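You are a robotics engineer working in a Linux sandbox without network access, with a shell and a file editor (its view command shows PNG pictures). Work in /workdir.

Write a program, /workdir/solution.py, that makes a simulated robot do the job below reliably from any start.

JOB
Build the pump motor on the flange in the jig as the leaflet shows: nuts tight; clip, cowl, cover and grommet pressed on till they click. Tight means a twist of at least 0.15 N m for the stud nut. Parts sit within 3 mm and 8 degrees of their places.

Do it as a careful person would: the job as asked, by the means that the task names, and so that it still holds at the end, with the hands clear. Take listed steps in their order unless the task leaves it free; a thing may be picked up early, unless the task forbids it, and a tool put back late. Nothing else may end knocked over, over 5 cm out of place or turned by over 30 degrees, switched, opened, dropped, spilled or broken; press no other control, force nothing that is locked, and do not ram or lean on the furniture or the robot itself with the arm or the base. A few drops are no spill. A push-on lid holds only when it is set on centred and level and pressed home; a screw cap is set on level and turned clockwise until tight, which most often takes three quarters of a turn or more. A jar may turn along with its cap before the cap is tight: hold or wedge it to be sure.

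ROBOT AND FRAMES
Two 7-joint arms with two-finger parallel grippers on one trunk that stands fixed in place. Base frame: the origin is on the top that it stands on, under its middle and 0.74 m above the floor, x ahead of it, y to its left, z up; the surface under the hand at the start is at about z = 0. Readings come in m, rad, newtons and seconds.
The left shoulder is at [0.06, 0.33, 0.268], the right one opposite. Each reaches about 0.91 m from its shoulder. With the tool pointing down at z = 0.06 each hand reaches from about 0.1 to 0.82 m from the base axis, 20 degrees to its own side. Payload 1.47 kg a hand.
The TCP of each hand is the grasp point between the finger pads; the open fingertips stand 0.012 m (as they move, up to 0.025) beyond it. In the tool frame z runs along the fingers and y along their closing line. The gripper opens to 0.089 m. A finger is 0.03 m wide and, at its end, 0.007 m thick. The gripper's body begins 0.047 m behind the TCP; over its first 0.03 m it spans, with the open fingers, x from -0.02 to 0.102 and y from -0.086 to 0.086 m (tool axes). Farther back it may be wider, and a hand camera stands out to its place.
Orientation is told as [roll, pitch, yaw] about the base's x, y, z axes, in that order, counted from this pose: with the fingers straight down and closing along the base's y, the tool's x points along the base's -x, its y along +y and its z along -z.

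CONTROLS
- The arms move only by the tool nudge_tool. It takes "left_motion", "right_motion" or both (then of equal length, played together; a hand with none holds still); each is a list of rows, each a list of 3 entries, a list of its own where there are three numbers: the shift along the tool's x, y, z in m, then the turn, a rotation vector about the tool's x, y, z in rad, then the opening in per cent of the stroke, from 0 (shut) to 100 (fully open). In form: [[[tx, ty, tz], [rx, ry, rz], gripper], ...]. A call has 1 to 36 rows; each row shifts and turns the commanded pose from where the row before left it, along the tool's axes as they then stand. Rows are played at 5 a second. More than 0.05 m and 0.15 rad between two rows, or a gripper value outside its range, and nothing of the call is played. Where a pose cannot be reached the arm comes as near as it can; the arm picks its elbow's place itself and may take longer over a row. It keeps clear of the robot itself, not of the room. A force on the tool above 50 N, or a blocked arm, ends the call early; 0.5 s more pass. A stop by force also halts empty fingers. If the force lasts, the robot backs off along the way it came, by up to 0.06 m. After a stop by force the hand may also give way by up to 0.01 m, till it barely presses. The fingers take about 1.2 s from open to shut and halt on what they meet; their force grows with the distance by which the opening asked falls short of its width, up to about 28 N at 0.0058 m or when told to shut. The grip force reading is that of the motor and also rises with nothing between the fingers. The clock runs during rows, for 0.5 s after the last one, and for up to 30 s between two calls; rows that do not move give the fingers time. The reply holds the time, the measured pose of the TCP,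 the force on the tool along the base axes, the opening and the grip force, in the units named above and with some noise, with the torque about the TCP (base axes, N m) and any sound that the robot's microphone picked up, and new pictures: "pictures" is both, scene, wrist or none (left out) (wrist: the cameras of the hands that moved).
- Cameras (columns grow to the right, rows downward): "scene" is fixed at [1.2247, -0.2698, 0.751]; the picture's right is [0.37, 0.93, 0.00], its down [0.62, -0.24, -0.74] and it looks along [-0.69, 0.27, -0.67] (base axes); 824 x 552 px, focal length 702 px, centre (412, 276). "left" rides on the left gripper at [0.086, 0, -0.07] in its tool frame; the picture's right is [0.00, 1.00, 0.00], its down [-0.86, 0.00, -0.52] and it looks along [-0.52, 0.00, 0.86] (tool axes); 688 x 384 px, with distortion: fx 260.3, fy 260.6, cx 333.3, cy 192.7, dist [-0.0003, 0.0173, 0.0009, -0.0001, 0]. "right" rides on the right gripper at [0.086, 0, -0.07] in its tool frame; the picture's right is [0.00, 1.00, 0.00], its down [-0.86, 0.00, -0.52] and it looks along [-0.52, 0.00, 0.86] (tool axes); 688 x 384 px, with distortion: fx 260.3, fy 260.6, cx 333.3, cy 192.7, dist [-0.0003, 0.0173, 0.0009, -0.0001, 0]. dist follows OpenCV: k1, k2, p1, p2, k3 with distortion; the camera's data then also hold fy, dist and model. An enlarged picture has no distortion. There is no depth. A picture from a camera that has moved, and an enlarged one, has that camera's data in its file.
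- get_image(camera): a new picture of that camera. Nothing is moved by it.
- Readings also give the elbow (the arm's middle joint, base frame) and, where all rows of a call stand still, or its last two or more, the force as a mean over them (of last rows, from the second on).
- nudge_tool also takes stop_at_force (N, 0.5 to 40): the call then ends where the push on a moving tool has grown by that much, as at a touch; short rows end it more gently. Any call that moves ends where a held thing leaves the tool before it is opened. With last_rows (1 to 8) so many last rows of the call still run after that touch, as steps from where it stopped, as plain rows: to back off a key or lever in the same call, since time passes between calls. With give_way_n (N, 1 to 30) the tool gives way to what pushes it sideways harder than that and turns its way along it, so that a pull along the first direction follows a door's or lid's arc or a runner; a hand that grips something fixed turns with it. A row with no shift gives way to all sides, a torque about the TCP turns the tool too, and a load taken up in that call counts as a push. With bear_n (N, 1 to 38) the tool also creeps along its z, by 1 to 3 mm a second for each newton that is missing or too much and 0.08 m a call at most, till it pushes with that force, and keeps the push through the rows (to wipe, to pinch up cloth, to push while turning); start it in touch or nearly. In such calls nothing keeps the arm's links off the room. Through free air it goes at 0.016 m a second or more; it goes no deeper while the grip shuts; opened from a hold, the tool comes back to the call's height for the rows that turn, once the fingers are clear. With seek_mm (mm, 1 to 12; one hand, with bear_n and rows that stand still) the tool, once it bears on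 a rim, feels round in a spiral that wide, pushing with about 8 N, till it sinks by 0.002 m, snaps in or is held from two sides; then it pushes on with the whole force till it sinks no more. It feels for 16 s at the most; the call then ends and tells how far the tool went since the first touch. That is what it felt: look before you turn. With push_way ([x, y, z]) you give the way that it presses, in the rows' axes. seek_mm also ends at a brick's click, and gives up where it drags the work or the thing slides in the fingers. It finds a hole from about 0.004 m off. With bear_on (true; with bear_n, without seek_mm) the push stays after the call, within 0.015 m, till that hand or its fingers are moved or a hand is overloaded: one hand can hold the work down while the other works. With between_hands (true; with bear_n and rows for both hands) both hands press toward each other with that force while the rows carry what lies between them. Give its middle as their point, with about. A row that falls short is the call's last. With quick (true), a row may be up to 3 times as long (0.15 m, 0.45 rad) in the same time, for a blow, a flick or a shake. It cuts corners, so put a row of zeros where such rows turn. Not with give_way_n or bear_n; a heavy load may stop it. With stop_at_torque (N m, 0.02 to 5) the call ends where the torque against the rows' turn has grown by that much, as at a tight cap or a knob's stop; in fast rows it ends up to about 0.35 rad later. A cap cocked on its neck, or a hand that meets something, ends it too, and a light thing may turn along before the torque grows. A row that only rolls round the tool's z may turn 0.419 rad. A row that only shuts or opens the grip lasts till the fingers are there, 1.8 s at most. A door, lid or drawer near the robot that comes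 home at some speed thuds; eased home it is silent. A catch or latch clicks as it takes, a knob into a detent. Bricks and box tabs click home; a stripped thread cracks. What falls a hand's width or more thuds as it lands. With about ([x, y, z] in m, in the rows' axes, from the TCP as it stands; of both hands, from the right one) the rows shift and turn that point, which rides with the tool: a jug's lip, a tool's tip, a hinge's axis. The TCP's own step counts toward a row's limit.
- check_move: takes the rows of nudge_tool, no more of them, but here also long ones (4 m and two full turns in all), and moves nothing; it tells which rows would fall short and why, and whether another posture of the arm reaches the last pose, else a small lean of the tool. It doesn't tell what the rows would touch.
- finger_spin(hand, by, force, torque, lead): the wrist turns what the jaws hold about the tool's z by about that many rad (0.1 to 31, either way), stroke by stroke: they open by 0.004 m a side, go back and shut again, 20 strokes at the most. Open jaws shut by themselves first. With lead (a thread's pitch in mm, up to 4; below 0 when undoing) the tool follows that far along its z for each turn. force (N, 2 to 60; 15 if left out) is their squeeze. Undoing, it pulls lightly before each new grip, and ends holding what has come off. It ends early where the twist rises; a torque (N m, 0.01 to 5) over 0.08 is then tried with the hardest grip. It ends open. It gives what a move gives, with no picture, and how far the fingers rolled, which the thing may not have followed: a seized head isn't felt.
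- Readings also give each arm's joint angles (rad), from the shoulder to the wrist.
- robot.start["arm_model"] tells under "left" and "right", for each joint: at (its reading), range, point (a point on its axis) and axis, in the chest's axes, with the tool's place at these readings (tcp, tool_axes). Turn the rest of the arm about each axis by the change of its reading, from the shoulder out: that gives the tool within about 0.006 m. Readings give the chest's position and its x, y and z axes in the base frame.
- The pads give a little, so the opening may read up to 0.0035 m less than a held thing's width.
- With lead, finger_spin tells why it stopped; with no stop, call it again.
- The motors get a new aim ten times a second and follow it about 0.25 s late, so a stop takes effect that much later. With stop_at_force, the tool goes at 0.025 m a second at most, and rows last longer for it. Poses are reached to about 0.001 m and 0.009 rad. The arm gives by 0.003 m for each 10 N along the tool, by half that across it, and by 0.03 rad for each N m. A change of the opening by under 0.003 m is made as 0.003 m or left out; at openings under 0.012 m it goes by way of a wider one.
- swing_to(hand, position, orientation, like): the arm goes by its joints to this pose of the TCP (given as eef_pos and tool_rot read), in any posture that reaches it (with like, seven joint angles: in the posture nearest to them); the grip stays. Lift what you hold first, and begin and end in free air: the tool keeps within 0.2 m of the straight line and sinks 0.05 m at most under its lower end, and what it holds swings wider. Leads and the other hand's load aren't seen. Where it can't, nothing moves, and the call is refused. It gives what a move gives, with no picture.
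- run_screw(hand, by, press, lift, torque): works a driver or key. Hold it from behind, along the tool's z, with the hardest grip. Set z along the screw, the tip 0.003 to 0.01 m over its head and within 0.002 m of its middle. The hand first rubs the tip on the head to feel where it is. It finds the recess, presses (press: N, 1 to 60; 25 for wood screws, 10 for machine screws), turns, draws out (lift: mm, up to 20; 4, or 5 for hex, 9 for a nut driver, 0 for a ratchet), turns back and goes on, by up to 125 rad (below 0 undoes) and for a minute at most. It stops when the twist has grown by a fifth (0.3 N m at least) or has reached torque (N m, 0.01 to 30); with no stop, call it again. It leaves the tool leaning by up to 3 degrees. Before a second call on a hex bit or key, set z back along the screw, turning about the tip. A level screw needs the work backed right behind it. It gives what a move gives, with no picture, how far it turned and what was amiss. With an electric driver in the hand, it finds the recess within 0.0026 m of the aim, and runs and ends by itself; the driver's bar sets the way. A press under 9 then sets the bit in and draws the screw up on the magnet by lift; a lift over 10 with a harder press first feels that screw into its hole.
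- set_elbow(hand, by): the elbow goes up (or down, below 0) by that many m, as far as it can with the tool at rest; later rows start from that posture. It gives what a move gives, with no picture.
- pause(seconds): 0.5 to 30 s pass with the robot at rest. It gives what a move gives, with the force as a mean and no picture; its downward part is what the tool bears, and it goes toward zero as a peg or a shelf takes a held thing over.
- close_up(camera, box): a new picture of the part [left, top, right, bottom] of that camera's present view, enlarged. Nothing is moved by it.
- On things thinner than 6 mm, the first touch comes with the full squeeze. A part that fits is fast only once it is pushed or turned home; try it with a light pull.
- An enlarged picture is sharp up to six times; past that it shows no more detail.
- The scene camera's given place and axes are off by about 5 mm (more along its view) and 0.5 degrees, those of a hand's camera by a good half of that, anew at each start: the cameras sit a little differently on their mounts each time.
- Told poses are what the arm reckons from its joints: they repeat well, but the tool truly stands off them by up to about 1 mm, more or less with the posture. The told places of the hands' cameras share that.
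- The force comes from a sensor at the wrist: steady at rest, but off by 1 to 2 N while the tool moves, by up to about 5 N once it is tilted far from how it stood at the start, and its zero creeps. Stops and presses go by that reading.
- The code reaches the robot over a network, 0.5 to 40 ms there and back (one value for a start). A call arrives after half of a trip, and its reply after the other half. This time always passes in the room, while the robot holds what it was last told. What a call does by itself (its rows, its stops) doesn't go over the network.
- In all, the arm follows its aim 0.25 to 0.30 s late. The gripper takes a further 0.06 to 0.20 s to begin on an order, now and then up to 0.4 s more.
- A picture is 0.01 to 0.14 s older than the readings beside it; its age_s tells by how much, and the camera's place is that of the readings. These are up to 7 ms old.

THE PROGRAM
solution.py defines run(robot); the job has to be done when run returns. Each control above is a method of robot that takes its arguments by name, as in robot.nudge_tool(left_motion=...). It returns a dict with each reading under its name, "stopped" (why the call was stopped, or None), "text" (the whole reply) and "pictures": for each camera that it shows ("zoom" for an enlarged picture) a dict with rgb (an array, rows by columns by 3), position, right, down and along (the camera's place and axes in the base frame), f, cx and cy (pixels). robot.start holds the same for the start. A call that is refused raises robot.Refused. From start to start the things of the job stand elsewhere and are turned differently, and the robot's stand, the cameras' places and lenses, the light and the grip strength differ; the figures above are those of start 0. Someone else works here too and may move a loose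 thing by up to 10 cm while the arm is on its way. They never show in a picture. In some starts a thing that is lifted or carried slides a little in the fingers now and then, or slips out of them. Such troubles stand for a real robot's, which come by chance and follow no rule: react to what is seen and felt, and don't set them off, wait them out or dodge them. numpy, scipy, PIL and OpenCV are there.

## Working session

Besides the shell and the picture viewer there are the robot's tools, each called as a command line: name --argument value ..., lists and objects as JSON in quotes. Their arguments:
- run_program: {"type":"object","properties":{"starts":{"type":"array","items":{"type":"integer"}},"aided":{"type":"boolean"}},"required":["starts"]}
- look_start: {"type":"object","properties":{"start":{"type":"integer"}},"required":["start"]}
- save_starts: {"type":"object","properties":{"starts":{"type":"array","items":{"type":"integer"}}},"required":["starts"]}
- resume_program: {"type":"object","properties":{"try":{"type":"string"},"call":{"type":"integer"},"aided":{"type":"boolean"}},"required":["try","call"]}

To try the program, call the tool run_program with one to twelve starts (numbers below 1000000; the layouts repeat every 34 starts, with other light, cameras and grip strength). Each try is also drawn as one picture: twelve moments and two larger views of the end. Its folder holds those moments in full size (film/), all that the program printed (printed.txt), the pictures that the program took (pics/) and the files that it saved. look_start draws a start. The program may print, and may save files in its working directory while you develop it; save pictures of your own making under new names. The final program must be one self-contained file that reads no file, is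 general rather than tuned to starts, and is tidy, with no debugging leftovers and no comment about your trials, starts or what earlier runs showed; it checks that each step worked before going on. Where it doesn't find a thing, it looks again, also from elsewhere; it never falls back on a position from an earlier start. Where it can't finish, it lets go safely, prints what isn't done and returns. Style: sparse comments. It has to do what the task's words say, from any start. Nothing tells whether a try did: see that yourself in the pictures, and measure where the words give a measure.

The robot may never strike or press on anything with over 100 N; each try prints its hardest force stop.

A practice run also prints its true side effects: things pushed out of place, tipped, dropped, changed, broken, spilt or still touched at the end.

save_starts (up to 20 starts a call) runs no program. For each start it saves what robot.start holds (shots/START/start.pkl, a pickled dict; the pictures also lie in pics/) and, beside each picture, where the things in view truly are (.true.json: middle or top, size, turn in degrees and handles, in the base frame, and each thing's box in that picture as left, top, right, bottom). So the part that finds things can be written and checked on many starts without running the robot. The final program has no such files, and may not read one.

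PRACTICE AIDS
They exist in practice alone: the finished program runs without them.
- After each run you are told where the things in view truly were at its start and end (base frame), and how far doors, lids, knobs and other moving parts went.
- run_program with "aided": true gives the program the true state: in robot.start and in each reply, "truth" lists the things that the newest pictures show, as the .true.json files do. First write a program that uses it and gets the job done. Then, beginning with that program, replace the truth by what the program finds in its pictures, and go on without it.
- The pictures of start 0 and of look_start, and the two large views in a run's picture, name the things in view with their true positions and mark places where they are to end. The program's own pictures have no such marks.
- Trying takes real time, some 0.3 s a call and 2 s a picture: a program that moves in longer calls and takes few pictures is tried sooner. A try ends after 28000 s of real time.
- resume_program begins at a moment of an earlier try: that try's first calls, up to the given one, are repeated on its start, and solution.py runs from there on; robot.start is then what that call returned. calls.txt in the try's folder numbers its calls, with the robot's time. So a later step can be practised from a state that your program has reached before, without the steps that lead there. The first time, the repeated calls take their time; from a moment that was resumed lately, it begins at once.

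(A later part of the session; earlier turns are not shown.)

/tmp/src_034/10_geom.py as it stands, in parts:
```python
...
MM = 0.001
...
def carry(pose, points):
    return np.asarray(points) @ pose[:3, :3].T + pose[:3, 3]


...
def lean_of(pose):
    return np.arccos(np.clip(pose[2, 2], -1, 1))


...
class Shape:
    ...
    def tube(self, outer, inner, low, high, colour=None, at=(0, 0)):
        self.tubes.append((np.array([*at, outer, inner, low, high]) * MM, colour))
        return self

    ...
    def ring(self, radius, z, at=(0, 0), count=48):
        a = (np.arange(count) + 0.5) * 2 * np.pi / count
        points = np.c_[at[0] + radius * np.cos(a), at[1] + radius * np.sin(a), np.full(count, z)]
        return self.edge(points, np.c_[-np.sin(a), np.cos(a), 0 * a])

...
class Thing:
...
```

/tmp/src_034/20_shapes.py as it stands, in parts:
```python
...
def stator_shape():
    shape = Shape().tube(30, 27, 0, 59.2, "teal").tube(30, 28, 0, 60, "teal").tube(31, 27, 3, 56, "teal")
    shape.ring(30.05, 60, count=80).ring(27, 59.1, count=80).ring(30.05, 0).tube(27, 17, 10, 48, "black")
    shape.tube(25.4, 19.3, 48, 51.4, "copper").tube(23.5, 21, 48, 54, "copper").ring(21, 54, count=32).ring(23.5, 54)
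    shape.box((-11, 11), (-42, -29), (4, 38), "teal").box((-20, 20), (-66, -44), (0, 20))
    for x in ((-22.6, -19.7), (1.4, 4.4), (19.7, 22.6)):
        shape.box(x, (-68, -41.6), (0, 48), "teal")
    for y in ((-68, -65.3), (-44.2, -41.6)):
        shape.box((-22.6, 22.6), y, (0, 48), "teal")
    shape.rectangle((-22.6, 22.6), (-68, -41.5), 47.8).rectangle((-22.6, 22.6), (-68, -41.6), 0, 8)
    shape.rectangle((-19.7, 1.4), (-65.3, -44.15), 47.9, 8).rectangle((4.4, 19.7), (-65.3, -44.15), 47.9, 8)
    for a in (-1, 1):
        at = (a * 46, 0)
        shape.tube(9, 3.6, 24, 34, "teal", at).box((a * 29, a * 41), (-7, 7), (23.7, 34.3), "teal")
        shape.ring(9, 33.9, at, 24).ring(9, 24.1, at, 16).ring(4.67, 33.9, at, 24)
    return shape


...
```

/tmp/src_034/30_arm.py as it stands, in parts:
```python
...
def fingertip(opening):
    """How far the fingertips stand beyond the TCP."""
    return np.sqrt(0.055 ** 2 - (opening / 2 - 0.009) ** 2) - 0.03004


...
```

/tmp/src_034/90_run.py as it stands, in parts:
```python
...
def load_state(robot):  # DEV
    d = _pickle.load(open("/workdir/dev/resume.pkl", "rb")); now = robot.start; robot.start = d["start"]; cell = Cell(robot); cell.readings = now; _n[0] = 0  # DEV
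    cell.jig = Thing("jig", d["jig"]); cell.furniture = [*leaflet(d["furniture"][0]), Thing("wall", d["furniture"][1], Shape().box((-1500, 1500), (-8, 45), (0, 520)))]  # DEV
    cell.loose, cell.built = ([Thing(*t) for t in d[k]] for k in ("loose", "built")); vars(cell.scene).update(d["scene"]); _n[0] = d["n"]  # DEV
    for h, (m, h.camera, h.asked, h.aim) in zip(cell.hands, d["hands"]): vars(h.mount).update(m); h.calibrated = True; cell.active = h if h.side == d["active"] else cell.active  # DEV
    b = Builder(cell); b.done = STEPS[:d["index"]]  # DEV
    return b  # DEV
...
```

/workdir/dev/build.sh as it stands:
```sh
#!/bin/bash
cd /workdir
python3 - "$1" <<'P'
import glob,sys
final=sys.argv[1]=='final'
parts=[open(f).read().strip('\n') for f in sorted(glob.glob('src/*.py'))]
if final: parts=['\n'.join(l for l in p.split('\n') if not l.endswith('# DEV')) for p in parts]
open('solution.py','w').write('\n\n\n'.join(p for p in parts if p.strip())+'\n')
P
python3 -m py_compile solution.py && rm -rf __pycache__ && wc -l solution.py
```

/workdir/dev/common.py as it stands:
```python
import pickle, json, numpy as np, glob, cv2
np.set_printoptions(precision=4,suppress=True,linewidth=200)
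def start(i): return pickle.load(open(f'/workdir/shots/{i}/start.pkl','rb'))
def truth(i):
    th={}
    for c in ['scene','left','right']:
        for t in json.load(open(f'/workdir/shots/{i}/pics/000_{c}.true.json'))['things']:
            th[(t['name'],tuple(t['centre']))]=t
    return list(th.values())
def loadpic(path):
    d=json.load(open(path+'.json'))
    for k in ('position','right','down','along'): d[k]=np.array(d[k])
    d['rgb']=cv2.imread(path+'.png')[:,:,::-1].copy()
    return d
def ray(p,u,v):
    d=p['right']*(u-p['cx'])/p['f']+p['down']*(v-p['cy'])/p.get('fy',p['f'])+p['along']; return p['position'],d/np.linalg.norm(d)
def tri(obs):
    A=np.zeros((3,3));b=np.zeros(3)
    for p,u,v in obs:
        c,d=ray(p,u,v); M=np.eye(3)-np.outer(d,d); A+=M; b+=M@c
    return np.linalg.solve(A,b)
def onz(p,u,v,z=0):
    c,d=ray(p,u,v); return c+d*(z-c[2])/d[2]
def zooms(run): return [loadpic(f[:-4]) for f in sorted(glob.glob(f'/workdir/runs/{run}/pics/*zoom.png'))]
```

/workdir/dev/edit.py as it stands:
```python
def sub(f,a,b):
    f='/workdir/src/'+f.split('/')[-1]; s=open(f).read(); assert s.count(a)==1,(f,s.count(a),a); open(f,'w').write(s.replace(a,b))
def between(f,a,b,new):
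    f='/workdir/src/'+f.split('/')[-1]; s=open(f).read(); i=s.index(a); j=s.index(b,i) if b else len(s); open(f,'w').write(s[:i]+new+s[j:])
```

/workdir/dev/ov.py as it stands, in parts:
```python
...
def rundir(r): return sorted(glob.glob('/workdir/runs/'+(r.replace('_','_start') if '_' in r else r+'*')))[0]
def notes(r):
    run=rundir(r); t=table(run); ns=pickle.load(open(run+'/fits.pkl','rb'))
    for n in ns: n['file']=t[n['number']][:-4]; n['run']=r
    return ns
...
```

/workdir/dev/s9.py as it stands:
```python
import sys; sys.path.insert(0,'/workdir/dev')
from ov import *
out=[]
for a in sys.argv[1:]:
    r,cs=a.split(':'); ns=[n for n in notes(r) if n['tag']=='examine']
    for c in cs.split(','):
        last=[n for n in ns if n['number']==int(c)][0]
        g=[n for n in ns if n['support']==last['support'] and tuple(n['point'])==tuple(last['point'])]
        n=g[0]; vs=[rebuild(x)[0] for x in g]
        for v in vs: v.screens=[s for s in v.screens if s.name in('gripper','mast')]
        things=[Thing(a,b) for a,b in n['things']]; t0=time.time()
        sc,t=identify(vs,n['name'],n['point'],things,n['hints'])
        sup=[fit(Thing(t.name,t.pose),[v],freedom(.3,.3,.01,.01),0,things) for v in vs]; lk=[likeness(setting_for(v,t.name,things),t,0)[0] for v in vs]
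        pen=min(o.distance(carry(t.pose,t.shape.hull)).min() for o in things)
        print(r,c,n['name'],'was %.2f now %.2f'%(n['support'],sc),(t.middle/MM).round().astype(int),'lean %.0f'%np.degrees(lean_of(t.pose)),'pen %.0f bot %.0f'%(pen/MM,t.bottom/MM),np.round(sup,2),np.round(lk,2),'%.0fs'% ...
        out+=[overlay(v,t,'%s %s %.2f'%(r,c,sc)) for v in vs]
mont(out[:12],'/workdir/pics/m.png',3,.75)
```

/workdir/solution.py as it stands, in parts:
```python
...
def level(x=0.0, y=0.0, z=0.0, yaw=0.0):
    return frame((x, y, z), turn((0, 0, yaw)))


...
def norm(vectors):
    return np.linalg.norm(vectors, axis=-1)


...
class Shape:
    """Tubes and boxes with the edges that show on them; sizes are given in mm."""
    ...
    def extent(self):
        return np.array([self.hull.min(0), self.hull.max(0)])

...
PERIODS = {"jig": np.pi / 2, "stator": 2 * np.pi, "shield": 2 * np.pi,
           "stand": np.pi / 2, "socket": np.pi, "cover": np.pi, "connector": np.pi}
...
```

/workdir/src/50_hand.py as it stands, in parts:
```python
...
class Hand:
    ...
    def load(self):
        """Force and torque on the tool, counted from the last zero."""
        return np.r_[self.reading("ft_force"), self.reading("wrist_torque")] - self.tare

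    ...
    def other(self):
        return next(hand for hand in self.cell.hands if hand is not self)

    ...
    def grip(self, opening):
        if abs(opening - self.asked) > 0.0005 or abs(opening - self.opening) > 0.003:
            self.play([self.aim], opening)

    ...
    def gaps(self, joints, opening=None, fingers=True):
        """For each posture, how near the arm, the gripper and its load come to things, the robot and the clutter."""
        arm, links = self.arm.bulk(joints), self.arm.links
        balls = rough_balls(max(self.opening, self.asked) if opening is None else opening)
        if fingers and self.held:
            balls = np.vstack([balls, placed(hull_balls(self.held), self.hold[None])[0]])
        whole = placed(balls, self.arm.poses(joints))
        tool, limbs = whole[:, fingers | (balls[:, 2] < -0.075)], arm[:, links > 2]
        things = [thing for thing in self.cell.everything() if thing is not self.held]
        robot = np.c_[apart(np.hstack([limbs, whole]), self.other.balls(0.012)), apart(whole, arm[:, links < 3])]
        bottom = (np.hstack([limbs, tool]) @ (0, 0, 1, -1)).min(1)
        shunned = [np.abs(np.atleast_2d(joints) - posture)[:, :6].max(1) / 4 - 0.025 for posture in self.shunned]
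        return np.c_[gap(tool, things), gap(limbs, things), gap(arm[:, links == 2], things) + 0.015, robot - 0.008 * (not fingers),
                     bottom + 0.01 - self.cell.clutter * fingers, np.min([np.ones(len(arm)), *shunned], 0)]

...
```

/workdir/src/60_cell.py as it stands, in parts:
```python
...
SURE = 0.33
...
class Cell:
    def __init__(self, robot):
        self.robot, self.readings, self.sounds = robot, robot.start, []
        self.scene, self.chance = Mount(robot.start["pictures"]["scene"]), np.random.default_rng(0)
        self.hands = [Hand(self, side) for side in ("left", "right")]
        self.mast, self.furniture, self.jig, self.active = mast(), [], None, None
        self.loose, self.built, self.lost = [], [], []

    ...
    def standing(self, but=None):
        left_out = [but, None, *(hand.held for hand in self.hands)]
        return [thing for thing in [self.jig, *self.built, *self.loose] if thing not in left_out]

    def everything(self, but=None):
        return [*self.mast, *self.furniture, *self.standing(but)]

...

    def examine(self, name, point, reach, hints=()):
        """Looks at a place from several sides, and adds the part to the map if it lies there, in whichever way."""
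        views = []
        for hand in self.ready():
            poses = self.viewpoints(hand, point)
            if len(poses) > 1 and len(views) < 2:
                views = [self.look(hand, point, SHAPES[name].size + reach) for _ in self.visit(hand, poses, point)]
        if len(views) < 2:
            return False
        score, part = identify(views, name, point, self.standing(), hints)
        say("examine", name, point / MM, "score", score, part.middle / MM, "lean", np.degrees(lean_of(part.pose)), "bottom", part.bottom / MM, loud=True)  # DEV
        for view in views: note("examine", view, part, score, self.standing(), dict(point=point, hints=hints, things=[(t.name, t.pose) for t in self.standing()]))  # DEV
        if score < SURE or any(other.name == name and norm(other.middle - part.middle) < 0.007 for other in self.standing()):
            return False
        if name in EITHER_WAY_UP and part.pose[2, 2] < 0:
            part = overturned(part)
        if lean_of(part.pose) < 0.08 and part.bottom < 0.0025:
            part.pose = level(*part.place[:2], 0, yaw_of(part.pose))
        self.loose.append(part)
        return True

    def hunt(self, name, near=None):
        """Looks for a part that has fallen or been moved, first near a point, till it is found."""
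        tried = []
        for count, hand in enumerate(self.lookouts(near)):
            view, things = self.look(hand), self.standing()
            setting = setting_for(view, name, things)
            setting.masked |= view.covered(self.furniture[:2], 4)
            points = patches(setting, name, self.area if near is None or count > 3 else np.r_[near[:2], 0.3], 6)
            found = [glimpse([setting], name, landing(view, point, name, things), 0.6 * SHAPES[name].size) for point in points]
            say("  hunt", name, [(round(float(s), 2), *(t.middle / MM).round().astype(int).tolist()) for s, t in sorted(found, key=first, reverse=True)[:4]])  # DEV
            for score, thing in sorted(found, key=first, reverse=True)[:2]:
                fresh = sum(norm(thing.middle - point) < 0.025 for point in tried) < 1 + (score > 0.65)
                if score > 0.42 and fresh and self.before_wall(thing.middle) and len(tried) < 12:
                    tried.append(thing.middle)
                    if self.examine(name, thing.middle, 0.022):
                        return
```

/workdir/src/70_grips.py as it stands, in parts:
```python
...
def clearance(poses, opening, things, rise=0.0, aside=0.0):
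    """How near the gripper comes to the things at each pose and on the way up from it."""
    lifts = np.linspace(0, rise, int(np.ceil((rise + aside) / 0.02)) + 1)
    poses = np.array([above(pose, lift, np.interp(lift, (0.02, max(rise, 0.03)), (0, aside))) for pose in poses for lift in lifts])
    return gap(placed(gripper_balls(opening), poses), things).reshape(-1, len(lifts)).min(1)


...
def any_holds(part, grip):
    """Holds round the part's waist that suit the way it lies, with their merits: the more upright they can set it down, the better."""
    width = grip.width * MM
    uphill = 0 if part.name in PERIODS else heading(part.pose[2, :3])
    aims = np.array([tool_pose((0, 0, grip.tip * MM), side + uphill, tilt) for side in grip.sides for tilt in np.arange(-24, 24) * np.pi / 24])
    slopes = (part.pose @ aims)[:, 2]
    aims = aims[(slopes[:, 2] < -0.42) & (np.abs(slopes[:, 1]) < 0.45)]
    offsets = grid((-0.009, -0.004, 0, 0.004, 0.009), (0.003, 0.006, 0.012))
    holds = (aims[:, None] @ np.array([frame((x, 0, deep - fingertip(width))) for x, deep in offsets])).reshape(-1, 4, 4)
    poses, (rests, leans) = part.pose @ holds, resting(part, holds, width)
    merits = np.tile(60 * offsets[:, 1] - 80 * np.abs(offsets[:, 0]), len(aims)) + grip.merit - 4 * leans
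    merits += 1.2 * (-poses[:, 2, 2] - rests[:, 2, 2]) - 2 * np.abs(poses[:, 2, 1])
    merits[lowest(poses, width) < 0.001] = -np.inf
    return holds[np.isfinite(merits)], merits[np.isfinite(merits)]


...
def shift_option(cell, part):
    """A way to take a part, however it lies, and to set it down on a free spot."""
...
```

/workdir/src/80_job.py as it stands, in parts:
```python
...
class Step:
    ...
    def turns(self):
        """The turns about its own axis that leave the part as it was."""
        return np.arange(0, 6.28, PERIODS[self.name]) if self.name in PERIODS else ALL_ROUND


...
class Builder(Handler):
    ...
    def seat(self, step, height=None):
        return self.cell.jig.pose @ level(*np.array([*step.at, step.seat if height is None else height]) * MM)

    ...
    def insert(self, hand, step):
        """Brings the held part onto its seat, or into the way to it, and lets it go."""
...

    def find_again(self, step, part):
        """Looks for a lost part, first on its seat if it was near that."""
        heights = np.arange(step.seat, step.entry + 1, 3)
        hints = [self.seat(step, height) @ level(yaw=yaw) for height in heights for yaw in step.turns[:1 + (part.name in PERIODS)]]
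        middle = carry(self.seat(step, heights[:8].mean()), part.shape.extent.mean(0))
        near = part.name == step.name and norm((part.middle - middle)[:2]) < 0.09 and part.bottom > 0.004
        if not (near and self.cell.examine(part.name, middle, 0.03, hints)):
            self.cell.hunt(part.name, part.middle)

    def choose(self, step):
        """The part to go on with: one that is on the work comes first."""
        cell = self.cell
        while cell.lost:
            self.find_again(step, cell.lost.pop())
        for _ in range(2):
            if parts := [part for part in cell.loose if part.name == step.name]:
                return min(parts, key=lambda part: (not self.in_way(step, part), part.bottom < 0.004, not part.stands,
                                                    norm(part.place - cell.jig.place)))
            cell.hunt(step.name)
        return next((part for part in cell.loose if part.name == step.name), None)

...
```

View /workdir/pics/m.png

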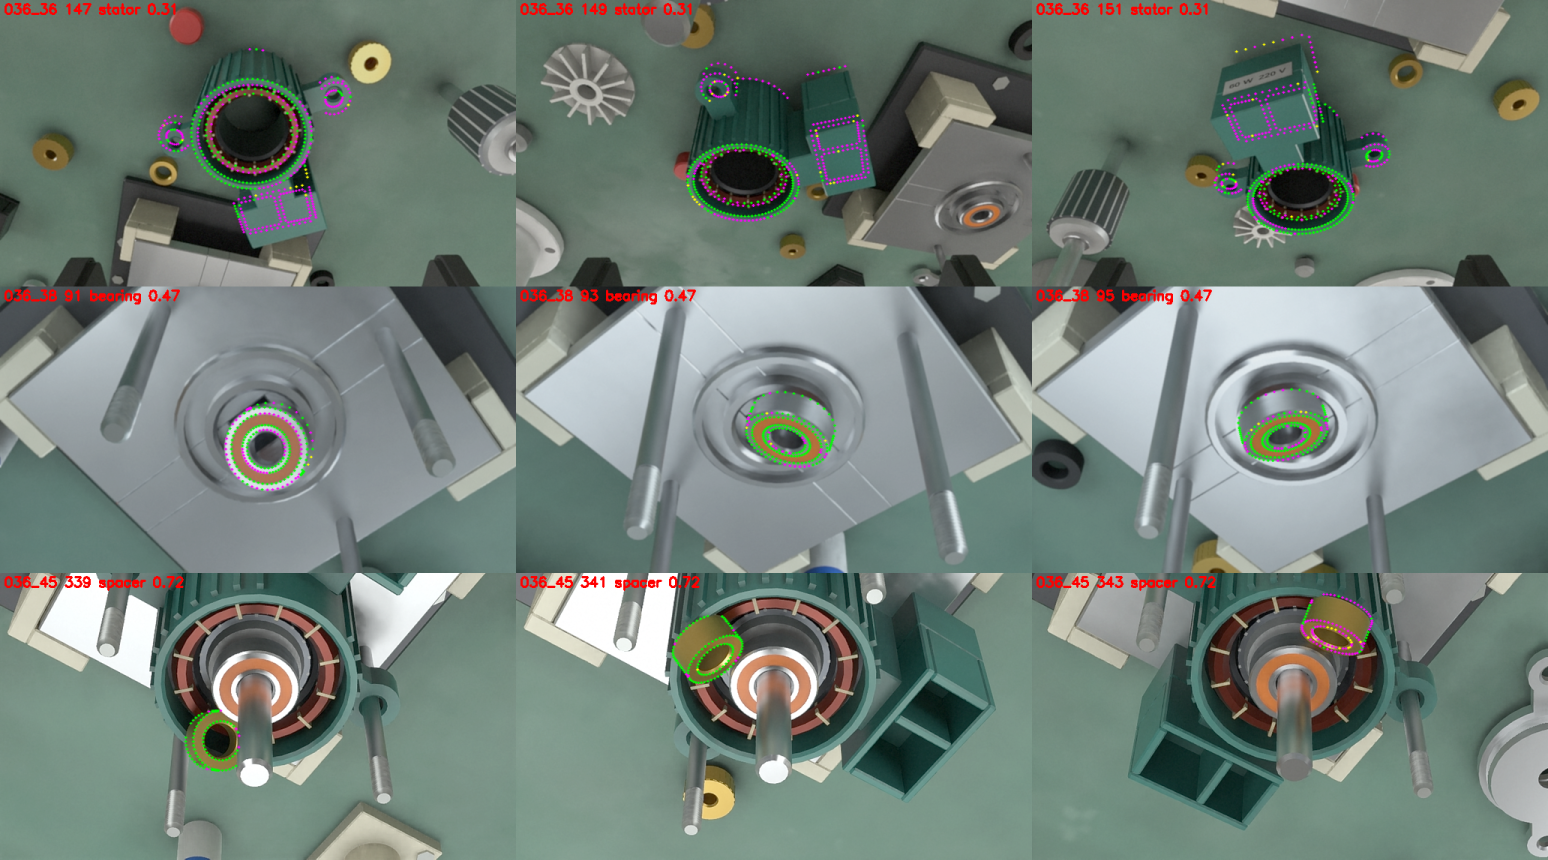

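```bash
cd /workdir; cat dev/fake.py | head -30; python3 - <<'E'
import sys; sys.path.insert(0,'dev')
from edit import *
sub('20_shapes.py','''    shape.ring(30.05, 60, count=80).ring(27, 59.1, count=80).ring(30.05, 0).tube(27, 17, 10, 48, "black")
''','''    shape.ring(30.05, 60, count=80).ring(27, 59.1, count=80).ring(30.05, 0).ring(27, 0.9).tube(27, 17, 10, 48, "black")
''')
sub('70_grips.py','''(0.003, 0.006, 0.012))''','''(-0.0015, 0.0005, 0.003, 0.006, 0.012))''')
sub('70_grips.py','''np.tile(60 * offsets[:, 1] - 80 * np.abs(offsets[:, 0]), len(aims))''','''np.tile(np.minimum(60 * offsets[:, 1], 1000 * offsets[:, 1] - 2.8) - 80 * np.abs(offsets[:, 0]), len(aims))''')
sub('70_grips.py',''', len(aims)) + grip.merit - 4 * leans
    merits += 1.2''',''', len(aims))
    merits += grip.merit - 4 * leans + 1.2''')
E
dev/build.sh; cat > dev/t12.py <<'E'
import sys; sys.path.insert(0,'/workdir/dev')
from ov import *
import shutil, types
for a in sys.argv[1:]:
    r,c=a.split(':'); run=rundir(r); n=[n for n in notes(r) if n['tag']=='examine' and n['number']==int(c)][0]
    ds=[pickle.load(open(f,'rb')) for f in sorted(glob.glob(run+'/state*.pkl'))]; d=[d for d in ds if d['n']<int(c)][-1]
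    pickle.dump(d,open('/workdir/dev/resume.pkl','wb'))
    robot=types.SimpleNamespace(start=d['start'],Refused=KeyError); b=load_state(robot); cell=b.cell
    part=Thing(n['name'],n['pose']); cell.loose=[Thing(*t) for t in n['things'][1+len(cell.built):]]+[part]
    t0=time.time(); o=shift_option(cell,part)
    print(a,part.name,'%.0fs'%(time.time()-t0),o and (o.hand.side,'tilt',np.degrees(np.pi-lean_of(o.pose)).round(),'open',o.opening,'tip',(carry(o.pose,(0,0,fingertip(o.grip.width*MM)))-part.middle).round(4)/MM,'clear',clearance([o.pose],o.opening,cell.everything(part))/MM))
E
cd dev; python3 t12.py 036_38:95 036_45:343 & python3 s9.py 036_36:151; wait
```

```text
import lib; from lib import *
from t3 import tpose
import os
lib._out[0]=open(os.devnull,'w')
room=pickle.load(open('/workdir/dev/room.pkl','rb'))
class Fake:
    class Refused(Exception): pass
    def __init__(s,i): s.start=start(i); s.r=dict(s.start,text='',stopped=None); s.arms={k:Arm(s.start,k) for k in ('left','right')}; s.n=0
    def put(s,h,q):
        T=s.arms[h].poses(q)[0]; s.r=dict(s.r); s.r[h+'_joint angles']=list(q); s.r[h+'_eef_pos']=T[:3,3]; s.r[h+'_tool_rot']=Rotation.from_matrix(T[:3,:3]@DOWN).as_euler('xyz'); return s.r
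    def swing_to(s,hand,position,orientation,like): s.n+=1; return s.put(hand,np.array(like))
    def nudge_tool(s,left_motion=None,right_motion=None,**k):
        h='left' if left_motion else 'right'; q=np.array(s.r[h+'_joint angles']); T=s.arms[h].poses(q)[0]
        for t,r,g in left_motion or right_motion:
            T=stepped(T,np.r_[t,r]); q=s.arms[h].solve(T[None],q)[0][0]; s.r[h+'_opening']=g/100*STROKE
        return s.put(h,q)
def world(i,parts=True):
    c=Cell(Fake(i)); J,L,W=room[i]; J=min((J@level(yaw=k*np.pi/2) for k in range(4)),key=lambda T:abs(wrap(yaw_of(T)-yaw_of(L))))
    c.jig=Thing('jig',J); c.furniture=[*leaflet(L),Thing('wall',W,Shape().box((-1500, 1500), (-8, 45), (0, 520)))]
    if parts: c.loose=[Thing(*tpose(t)) for t in truth(i)]
    return c
2444 solution.py
036_36 151 stator was 0.31 now 0.48 [ 263 -145   30] lean 180 pen -2 bot -1 [0.68 0.68 0.74] [0.58 0.75 0.74] 81sTraceback (most recent call last):
  File "/workdir/dev/t12.py", line 8, in <module>
    robot=types.SimpleNamespace(start=d['start'],Refused=KeyError); b=load_state(robot); cell=b.cell
                                                                      ^^^^^^^^^^
NameError: name 'load_state' is not defined
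```

```bash
cd /workdir/dev; cat lib.py | head -12; sed -i 's/^import shutil, types/import shutil, types, lib, os\nlib._out[0]=open(os.devnull,"w"); exec(open("\/workdir\/src\/90_run.py").read(),vars(lib)); load_state=lib.load_state/' t12.py; python3 t12.py 036_38:95 036_45:343
```

```text
import sys,glob,time; sys.path.insert(0,'/workdir/dev')
from common import *
from mont import mont
for _f in sorted(glob.glob('/workdir/src/[0-8]*.py')): exec(compile(open(_f).read(),_f,'exec'))
036_38:95 bearing 7s ('right', 'tilt', np.float64(11.0), 'open', 0.032, 'tip', array([-4.7,  7.6,  1.1]), 'clear', array([1.5755]))
036_45:343 spacer 24s ('left', 'tilt', np.float64(11.0), 'open', 0.024, 'tip', array([2.8, 2.9, 0.3]), 'clear', array([1.0047]))
```

```bash
cd /workdir; ls runs | wc -l; for d in runs/0[0-2]* runs/03[0-5]*; do grep -h "slipped out" $d/printed.txt 2>/dev/null | sed -E "s/.*the ([a-z]+) slipped.*/$(basename $d) \1/"; done | awk '{a[$1]=a[$1]" "$2} END{for(k in a) print k, a[k]}' | sort
```

```text
82
020_start4  shield
021_start4  bearing
022_start3  rotor
022_start7  bearing
023_start1  bearing bearing
023_start3  nut
023_start7  nut
024_start7  bearing capacitor
028_start3  rotor seal
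029_start7  shield shield
031_start1  stator bearing
031_start5  rotor
031_start7  shield
034_start11  stator shield cowl
034_start15  nut nut
034_start16  bearing nut capacitor capacitor capacitor
035_start18  cowl
035_start19  stator connector
035_start37  bearing nut fan connector capacitor
035_start44  shield
035_start48  bearing bearing
```

```bash
cd /workdir; for r in 022_start3 028_start3 031_start5; do grep -B3 -A1 "rotor slipped" runs/$r/log.txt | sed -E 's/ +/ /g' | cut -c1-150; grep -A3 "rotor slipped" runs/$r/printed.txt | cut -c1-150; done; echo; for d in runs/03[45]*; do grep -B2 "slipped out" $d/log.txt | grep -v "^--" | awk 'NR%3==1{l=$0} NR%3==0{print $5, l}' | sed -E 's/ +/ /g; s/err.* F / F /; s/ T .* q \[[^]]*\]//' | cut -c1-150; done
```

```text
[184 182s] r t 176.4 p [536.2 179. 211.8] err [ -0.65 -0.86 -85.23] a [0.3 0.1 0.3] F [ 0.3 0.2 -3.6] w 9.7/28N T [-0.03 0.06 0. ] q [0.01 1.6 ] right
[184 182s] insert rotor release 13.0 camera -44.67 merit 6.6
[185 183s] r t 178.8 p [534.8 144. 258.3] err [134.75 193.87 -2.89] a [ 0.9 0.6 -135.2] F [ 0. -0.3 1.6] w 0.0/20N T [0.05 0. 0.01] q [0.05 0.79] hear
[185 183s] TROUBLE the rotor slipped out of the right hand
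[186 184s] r t 180.4 p [533.8 144.6 255.4] err [-1. 0.6 -2.9] a [-0.2 0.2 -0.2] F [0.1 0.2 0. ] w 50.0/0N T [-0.02 0.01 0. ] q [0.05 0.8 ]
[185 183s] TROUBLE the rotor slipped out of the right hand
Traceback (most recent call last):
[180 275s] r t 176.7 p [471.4 69.4 190.9] err [-0.06 -0.75 -0.4 ] a [0.2 0. 0.1] F [ 0.1 0.3 -3.2] w 9.7/28N T [-0.03 0.03 0. ] q [0. 2.33]
[181 278s] r t 178.5 p [444.7 26.7 274.3] err [44.62 76.52 22.1 ] a [-0.2 -0.3 0.1] F [0.3 0.3 0.2] w 0.0/22N T [-0.04 0.05 0.01] q [-0.01 2.31] heard
[182 279s] r t 179.7 p [444.5 26.7 274.2] err [-0.2 0. -0.1] a [0. 0. 0.] F [0.3 0.2 0.2] w 14.0/0N T [-0.03 0.04 -0.01] q [-0.01 2.32]
[182 279s] TROUBLE the rotor slipped out of the right hand
[183 280s] r t 181.7 p [382.4 -82.8 171.9] err [-0.23 -0.16 0.1 ] a [ 0.2 -0.2 -0.3] F [0.4 0.5 0.2] w 14.0/0N T [-0.06 0.08 0.03] q [0. 2.53]
[182 279s] TROUBLE the rotor slipped out of the right hand
[190 292s] examine rotor [399.71 -50.05  88.31] score 0.18 [400.32 -51.35  97.7 ] lean 0.22 bottom 31.68
[199 313s] examine rotor [445.22 108.17  12.24] score 0.5 [472.15  71.3   66.44] lean 0.09 bottom 0.43
[231 371s]   pressed rotor 11.86 -> 11.76 of 12 force 7.9 []
[211 412s] insert rotor camera 74.9 merit 6.54
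[212 413s] r t 259.7 p [410.3 57.2 194.1] err [0.44 0.2 2.1 ] a [0.2 0.2 0.1] F [-0.2 0. -0.4] w 0.0/22N T [ 0.03 -0.03 0.01] q [-0.01 2.65] stopped (
[213 414s] r t 260.9 p [410.3 57.2 194. ] err [ 0. 0. -0.1] a [0. 0. 0.] F [-0.2 0. -0.4] w 14.0/0N T [ 0.01 -0.03 0.01] q [-0.01 2.65]
[213 414s] TROUBLE the rotor slipped out of the right hand
[214 415s] hunt rotor [(0.73, 414, 80, 18), (0.49, 501, 396, 18), (0.48, 208, 388, 26), (0.45, 533, 488, -10)]
[213 414s] TROUBLE the rotor slipped out of the right hand
[221 429s] examine rotor [413.65  79.63  18.  ] score 0.48 [409.73  56.38  65.9 ] lean 0.27 bottom -0.12
[252 483s]   pressed rotor 11.7 -> 11.7 of 12 force 8.7 []
[285 542s]   pressed bearing 96.45 -> 96.35 of 96 force 9.5 []

stator [121 180s] r t 105.4 p [146.1 59.7 187.5]  F [ 0. -0.1 -0.3] w 15.1/2N heard: thud stopped in row 9 (right hand): the held thing left the tool;
shield [318 570s] r t 398.3 p [ 474.6 -228. 97.5]  F [ 0.6 0.2 -0.4] w 28.1/2N stopped in row 3 (right hand): the held thing left the tool; the comman
cowl [654 2278s] r t 1230.3 p [ 553.2 -104.7 97. ]  F [-0.1 0.4 -0.4] w 45.1/1N stopped in row 3 (right hand): the held thing left the tool; the comma
nut [449 1446s] l t 762.8 p [219.7 -99.8 195. ]  F [0.6 0.6 0.1] w 0.0/20N heard: thud stopped in row 5 (left hand): the held thing left the tool; the
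nut [473 1478s] l t 791.3 p [ 230.3 -102.4 200.4]  F [0.4 0.3 0. ] w 0.0/22N heard: thud stopped in row 6 (left hand): the held thing left the tool; t
bearing [80 117s] r t 61.7 p [611.7 -50. 149.4]  F [ 0.2 0.1 -0.2] w 0.0/17N stopped in row 8 (right hand): the held thing left the tool; the commande
nut [366 601s] r t 427.7 p [445.3 80.7 97.3]  F [0.3 0. 0.6] w 0.0/22N stopped (right hand): the held thing left the tool; the commanded pose is now t
capacitor [731 2215s] r t 1275.2 p [ 518.6 -140.3 224.6]  F [-0.2 0.2 0.2] w 0.0/23N heard: thud stopped in row 8 (right hand): the held thing left th
capacitor [778 2285s] r t 1337.3 p [516.3 -84.9 223.6]  F [ 0. -0.2 0.2] w 0.0/22N heard: thud stopped in row 10 (right hand): the held thing left the
capacitor [847 2396s] r t 1434.9 p [ 455.8 -183.8 217.9]  F [-0.3 0.2 0. ] w 0.0/23N heard: thud stopped in row 5 (right hand): the held thing left th
cowl [596 1703s] l t 1085.2 p [638.5 31.6 96.3]  F [ 0.4 -0.1 0.1] w 32.4/1N stopped (left hand): the held thing left the tool; the commanded pose is 
stator [132 171s] r t 119.2 p [377.8 74.3 187.5]  F [ 9.9 -7. -0.1] w 8.7/2N heard: thud stopped (right hand): the held thing left the tool; the comma
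connector [645 1911s] l t 1165.3 p [392.5 -38.7 221.2]  F [ 1.2 -1.1 -0.8] w 0.0/23N heard: thud stopped in row 6 (left hand): the held thing left the
bearing [187 242s] r t 200.1 p [539.4 -67.6 150.9]  F [ 1.5 -0.5 -0.4] w 0.0/22N stopped in row 3 (right hand): the held thing left the tool; the comm
nut [428 1133s] r t 733.5 p [711.5 -13.8 60.4]  F [ 1.8 -0.8 -0.3] w 0.0/23N stopped in row 1 (right hand): the held thing left the tool; the commande
fan [544 1592s] r t 993.9 p [357.7 82. 88.5]  F [ 0.6 0.1 -0.1] w 19.3/2N stopped (right hand): the held thing left the tool; the commanded pose is no
connector [709 1855s] r t 1195.6 p [582.3 -83.1 104.6]  F [ 0.8 0.4 -0.1] w 0.0/23N stopped (right hand): the held thing left the tool; the commanded 
capacitor [767 1952s] r t 1275.9 p [ 451.8 -179.5 100.9]  F [ 0.7 -0.1 -0.5] w 0.0/22N stopped (right hand): the held thing left the tool; the command
shield [280 354s] l t 270.6 p [345.7 40.3 99. ]  F [ 0.1 0.1 -0.4] w 37.5/1N stopped (left hand): the held thing left the tool; the commanded pose is 
bearing [80 111s] r t 62.7 p [ 390.4 -105.7 93.4]  F [-0.1 -0.2 0.1] w 1.6/3N
bearing [762 1035s] r t 815.1 p [ 387.9 -105.5 97.3]  F [-0.5 -0.7 0.2] w 0.0/23N stopped in row 4 (right hand): the held thing left the tool; the com
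```

```bash
cd /workdir; python3 - <<'E'
import sys; sys.path.insert(0,'dev')
from edit import *
sub('50_hand.py','''        things = [thing for thing in self.cell.everything() if thing is not self.held]
''','''        things = self.cell.everything() + self.cell.doubts
''')
sub('60_cell.py','''self.loose, self.built, self.lost = [], [], []''','''self.loose, self.built, self.lost, self.doubts = [], [], [], []''')
sub('60_cell.py','''    def examine(self, name, point, reach, hints=()):''','''    def examine(self, name, point, reach, hints=(), looks=2):''')
sub('60_cell.py','''        if score < SURE or any(other.name == name and norm(other.middle - part.middle) < 0.007 for other in self.standing()):
            return False
''','''        if any(other.name == name and norm(other.middle - part.middle) < 0.007 for other in self.standing()):
            return False
        if score < SURE:
            return looks > 1 and score > 0.6 * SURE and self.examine(name, part.middle, 0.015, [part.pose], looks - 1)
''')
sub('60_cell.py','''"""Looks for a part that has fallen or been moved, first near a point, till it is found."""''','''"""Looks for a part that has fallen or been moved, first near a point; tells whether it is found."""''')
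sub('60_cell.py','''                    if self.examine(name, thing.middle, 0.022):
                        return
''','''                    if self.examine(name, thing.middle, 0.022):
                        return True
        return False
''')
between('80_job.py','    def find_again(','    def choose(','''    def find_again(self, step, part):
        """Looks for a lost part. One lost near its seat is looked for there first, and the hands keep clear of where it may stand."""
        cell, heights = self.cell, np.arange(step.seat, step.entry + 1, 3)
        hints = [self.seat(step, height) @ level(yaw=yaw) for height in heights for yaw in step.turns[:1 + (part.name in PERIODS)]]
        middle = carry(self.seat(step, heights[:8].mean()), part.shape.extent.mean(0))
        near = part.name == step.name and norm((part.middle - middle)[:2]) < 0.09 and part.bottom > 0.004
        highest = min(step.entry, step.seat + 50) + part.shape.height / MM
        cell.doubts = [Thing(part.name, self.seat(step, 0), Shape().tube(part.size / MM, 0, 0, highest))] * bool(near)
        for _ in range(2):
            if near and cell.examine(part.name, middle, 0.03, hints) or cell.hunt(part.name, part.middle):
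                break
        cell.doubts = []

''')
E
cat > dev/exp_head.py <<'E'
def _claim(options, tag):
    for k in range(99):
        try: _os.mkdir("/tmp/claim_%s_%d" % (tag, k)); return options[k % len(options)]
        except FileExistsError: pass
E
dev/build.sh && (cat dev/exp_head.py; echo "FIRST, LAST = _claim([(2,7),(5,10),(10,14),(14,18),(2,7),(6,12),(11,15),(15,18)], 'a')"; cat dev/exp_fall.py) >> solution.py; python3 -m py_compile solution.py; cd dev; timeout 500 python3 t7.py 0 4 2>&1 | tail -12 | cut -c1-200
```

```text
2451 solution.py
0 58s 74 ['cowl:move[0.86 0.03] t45 w60/20', 'cover t15', 'grommet:none']
4 23s 65 ['connector:direct', 'grommet:none']
```

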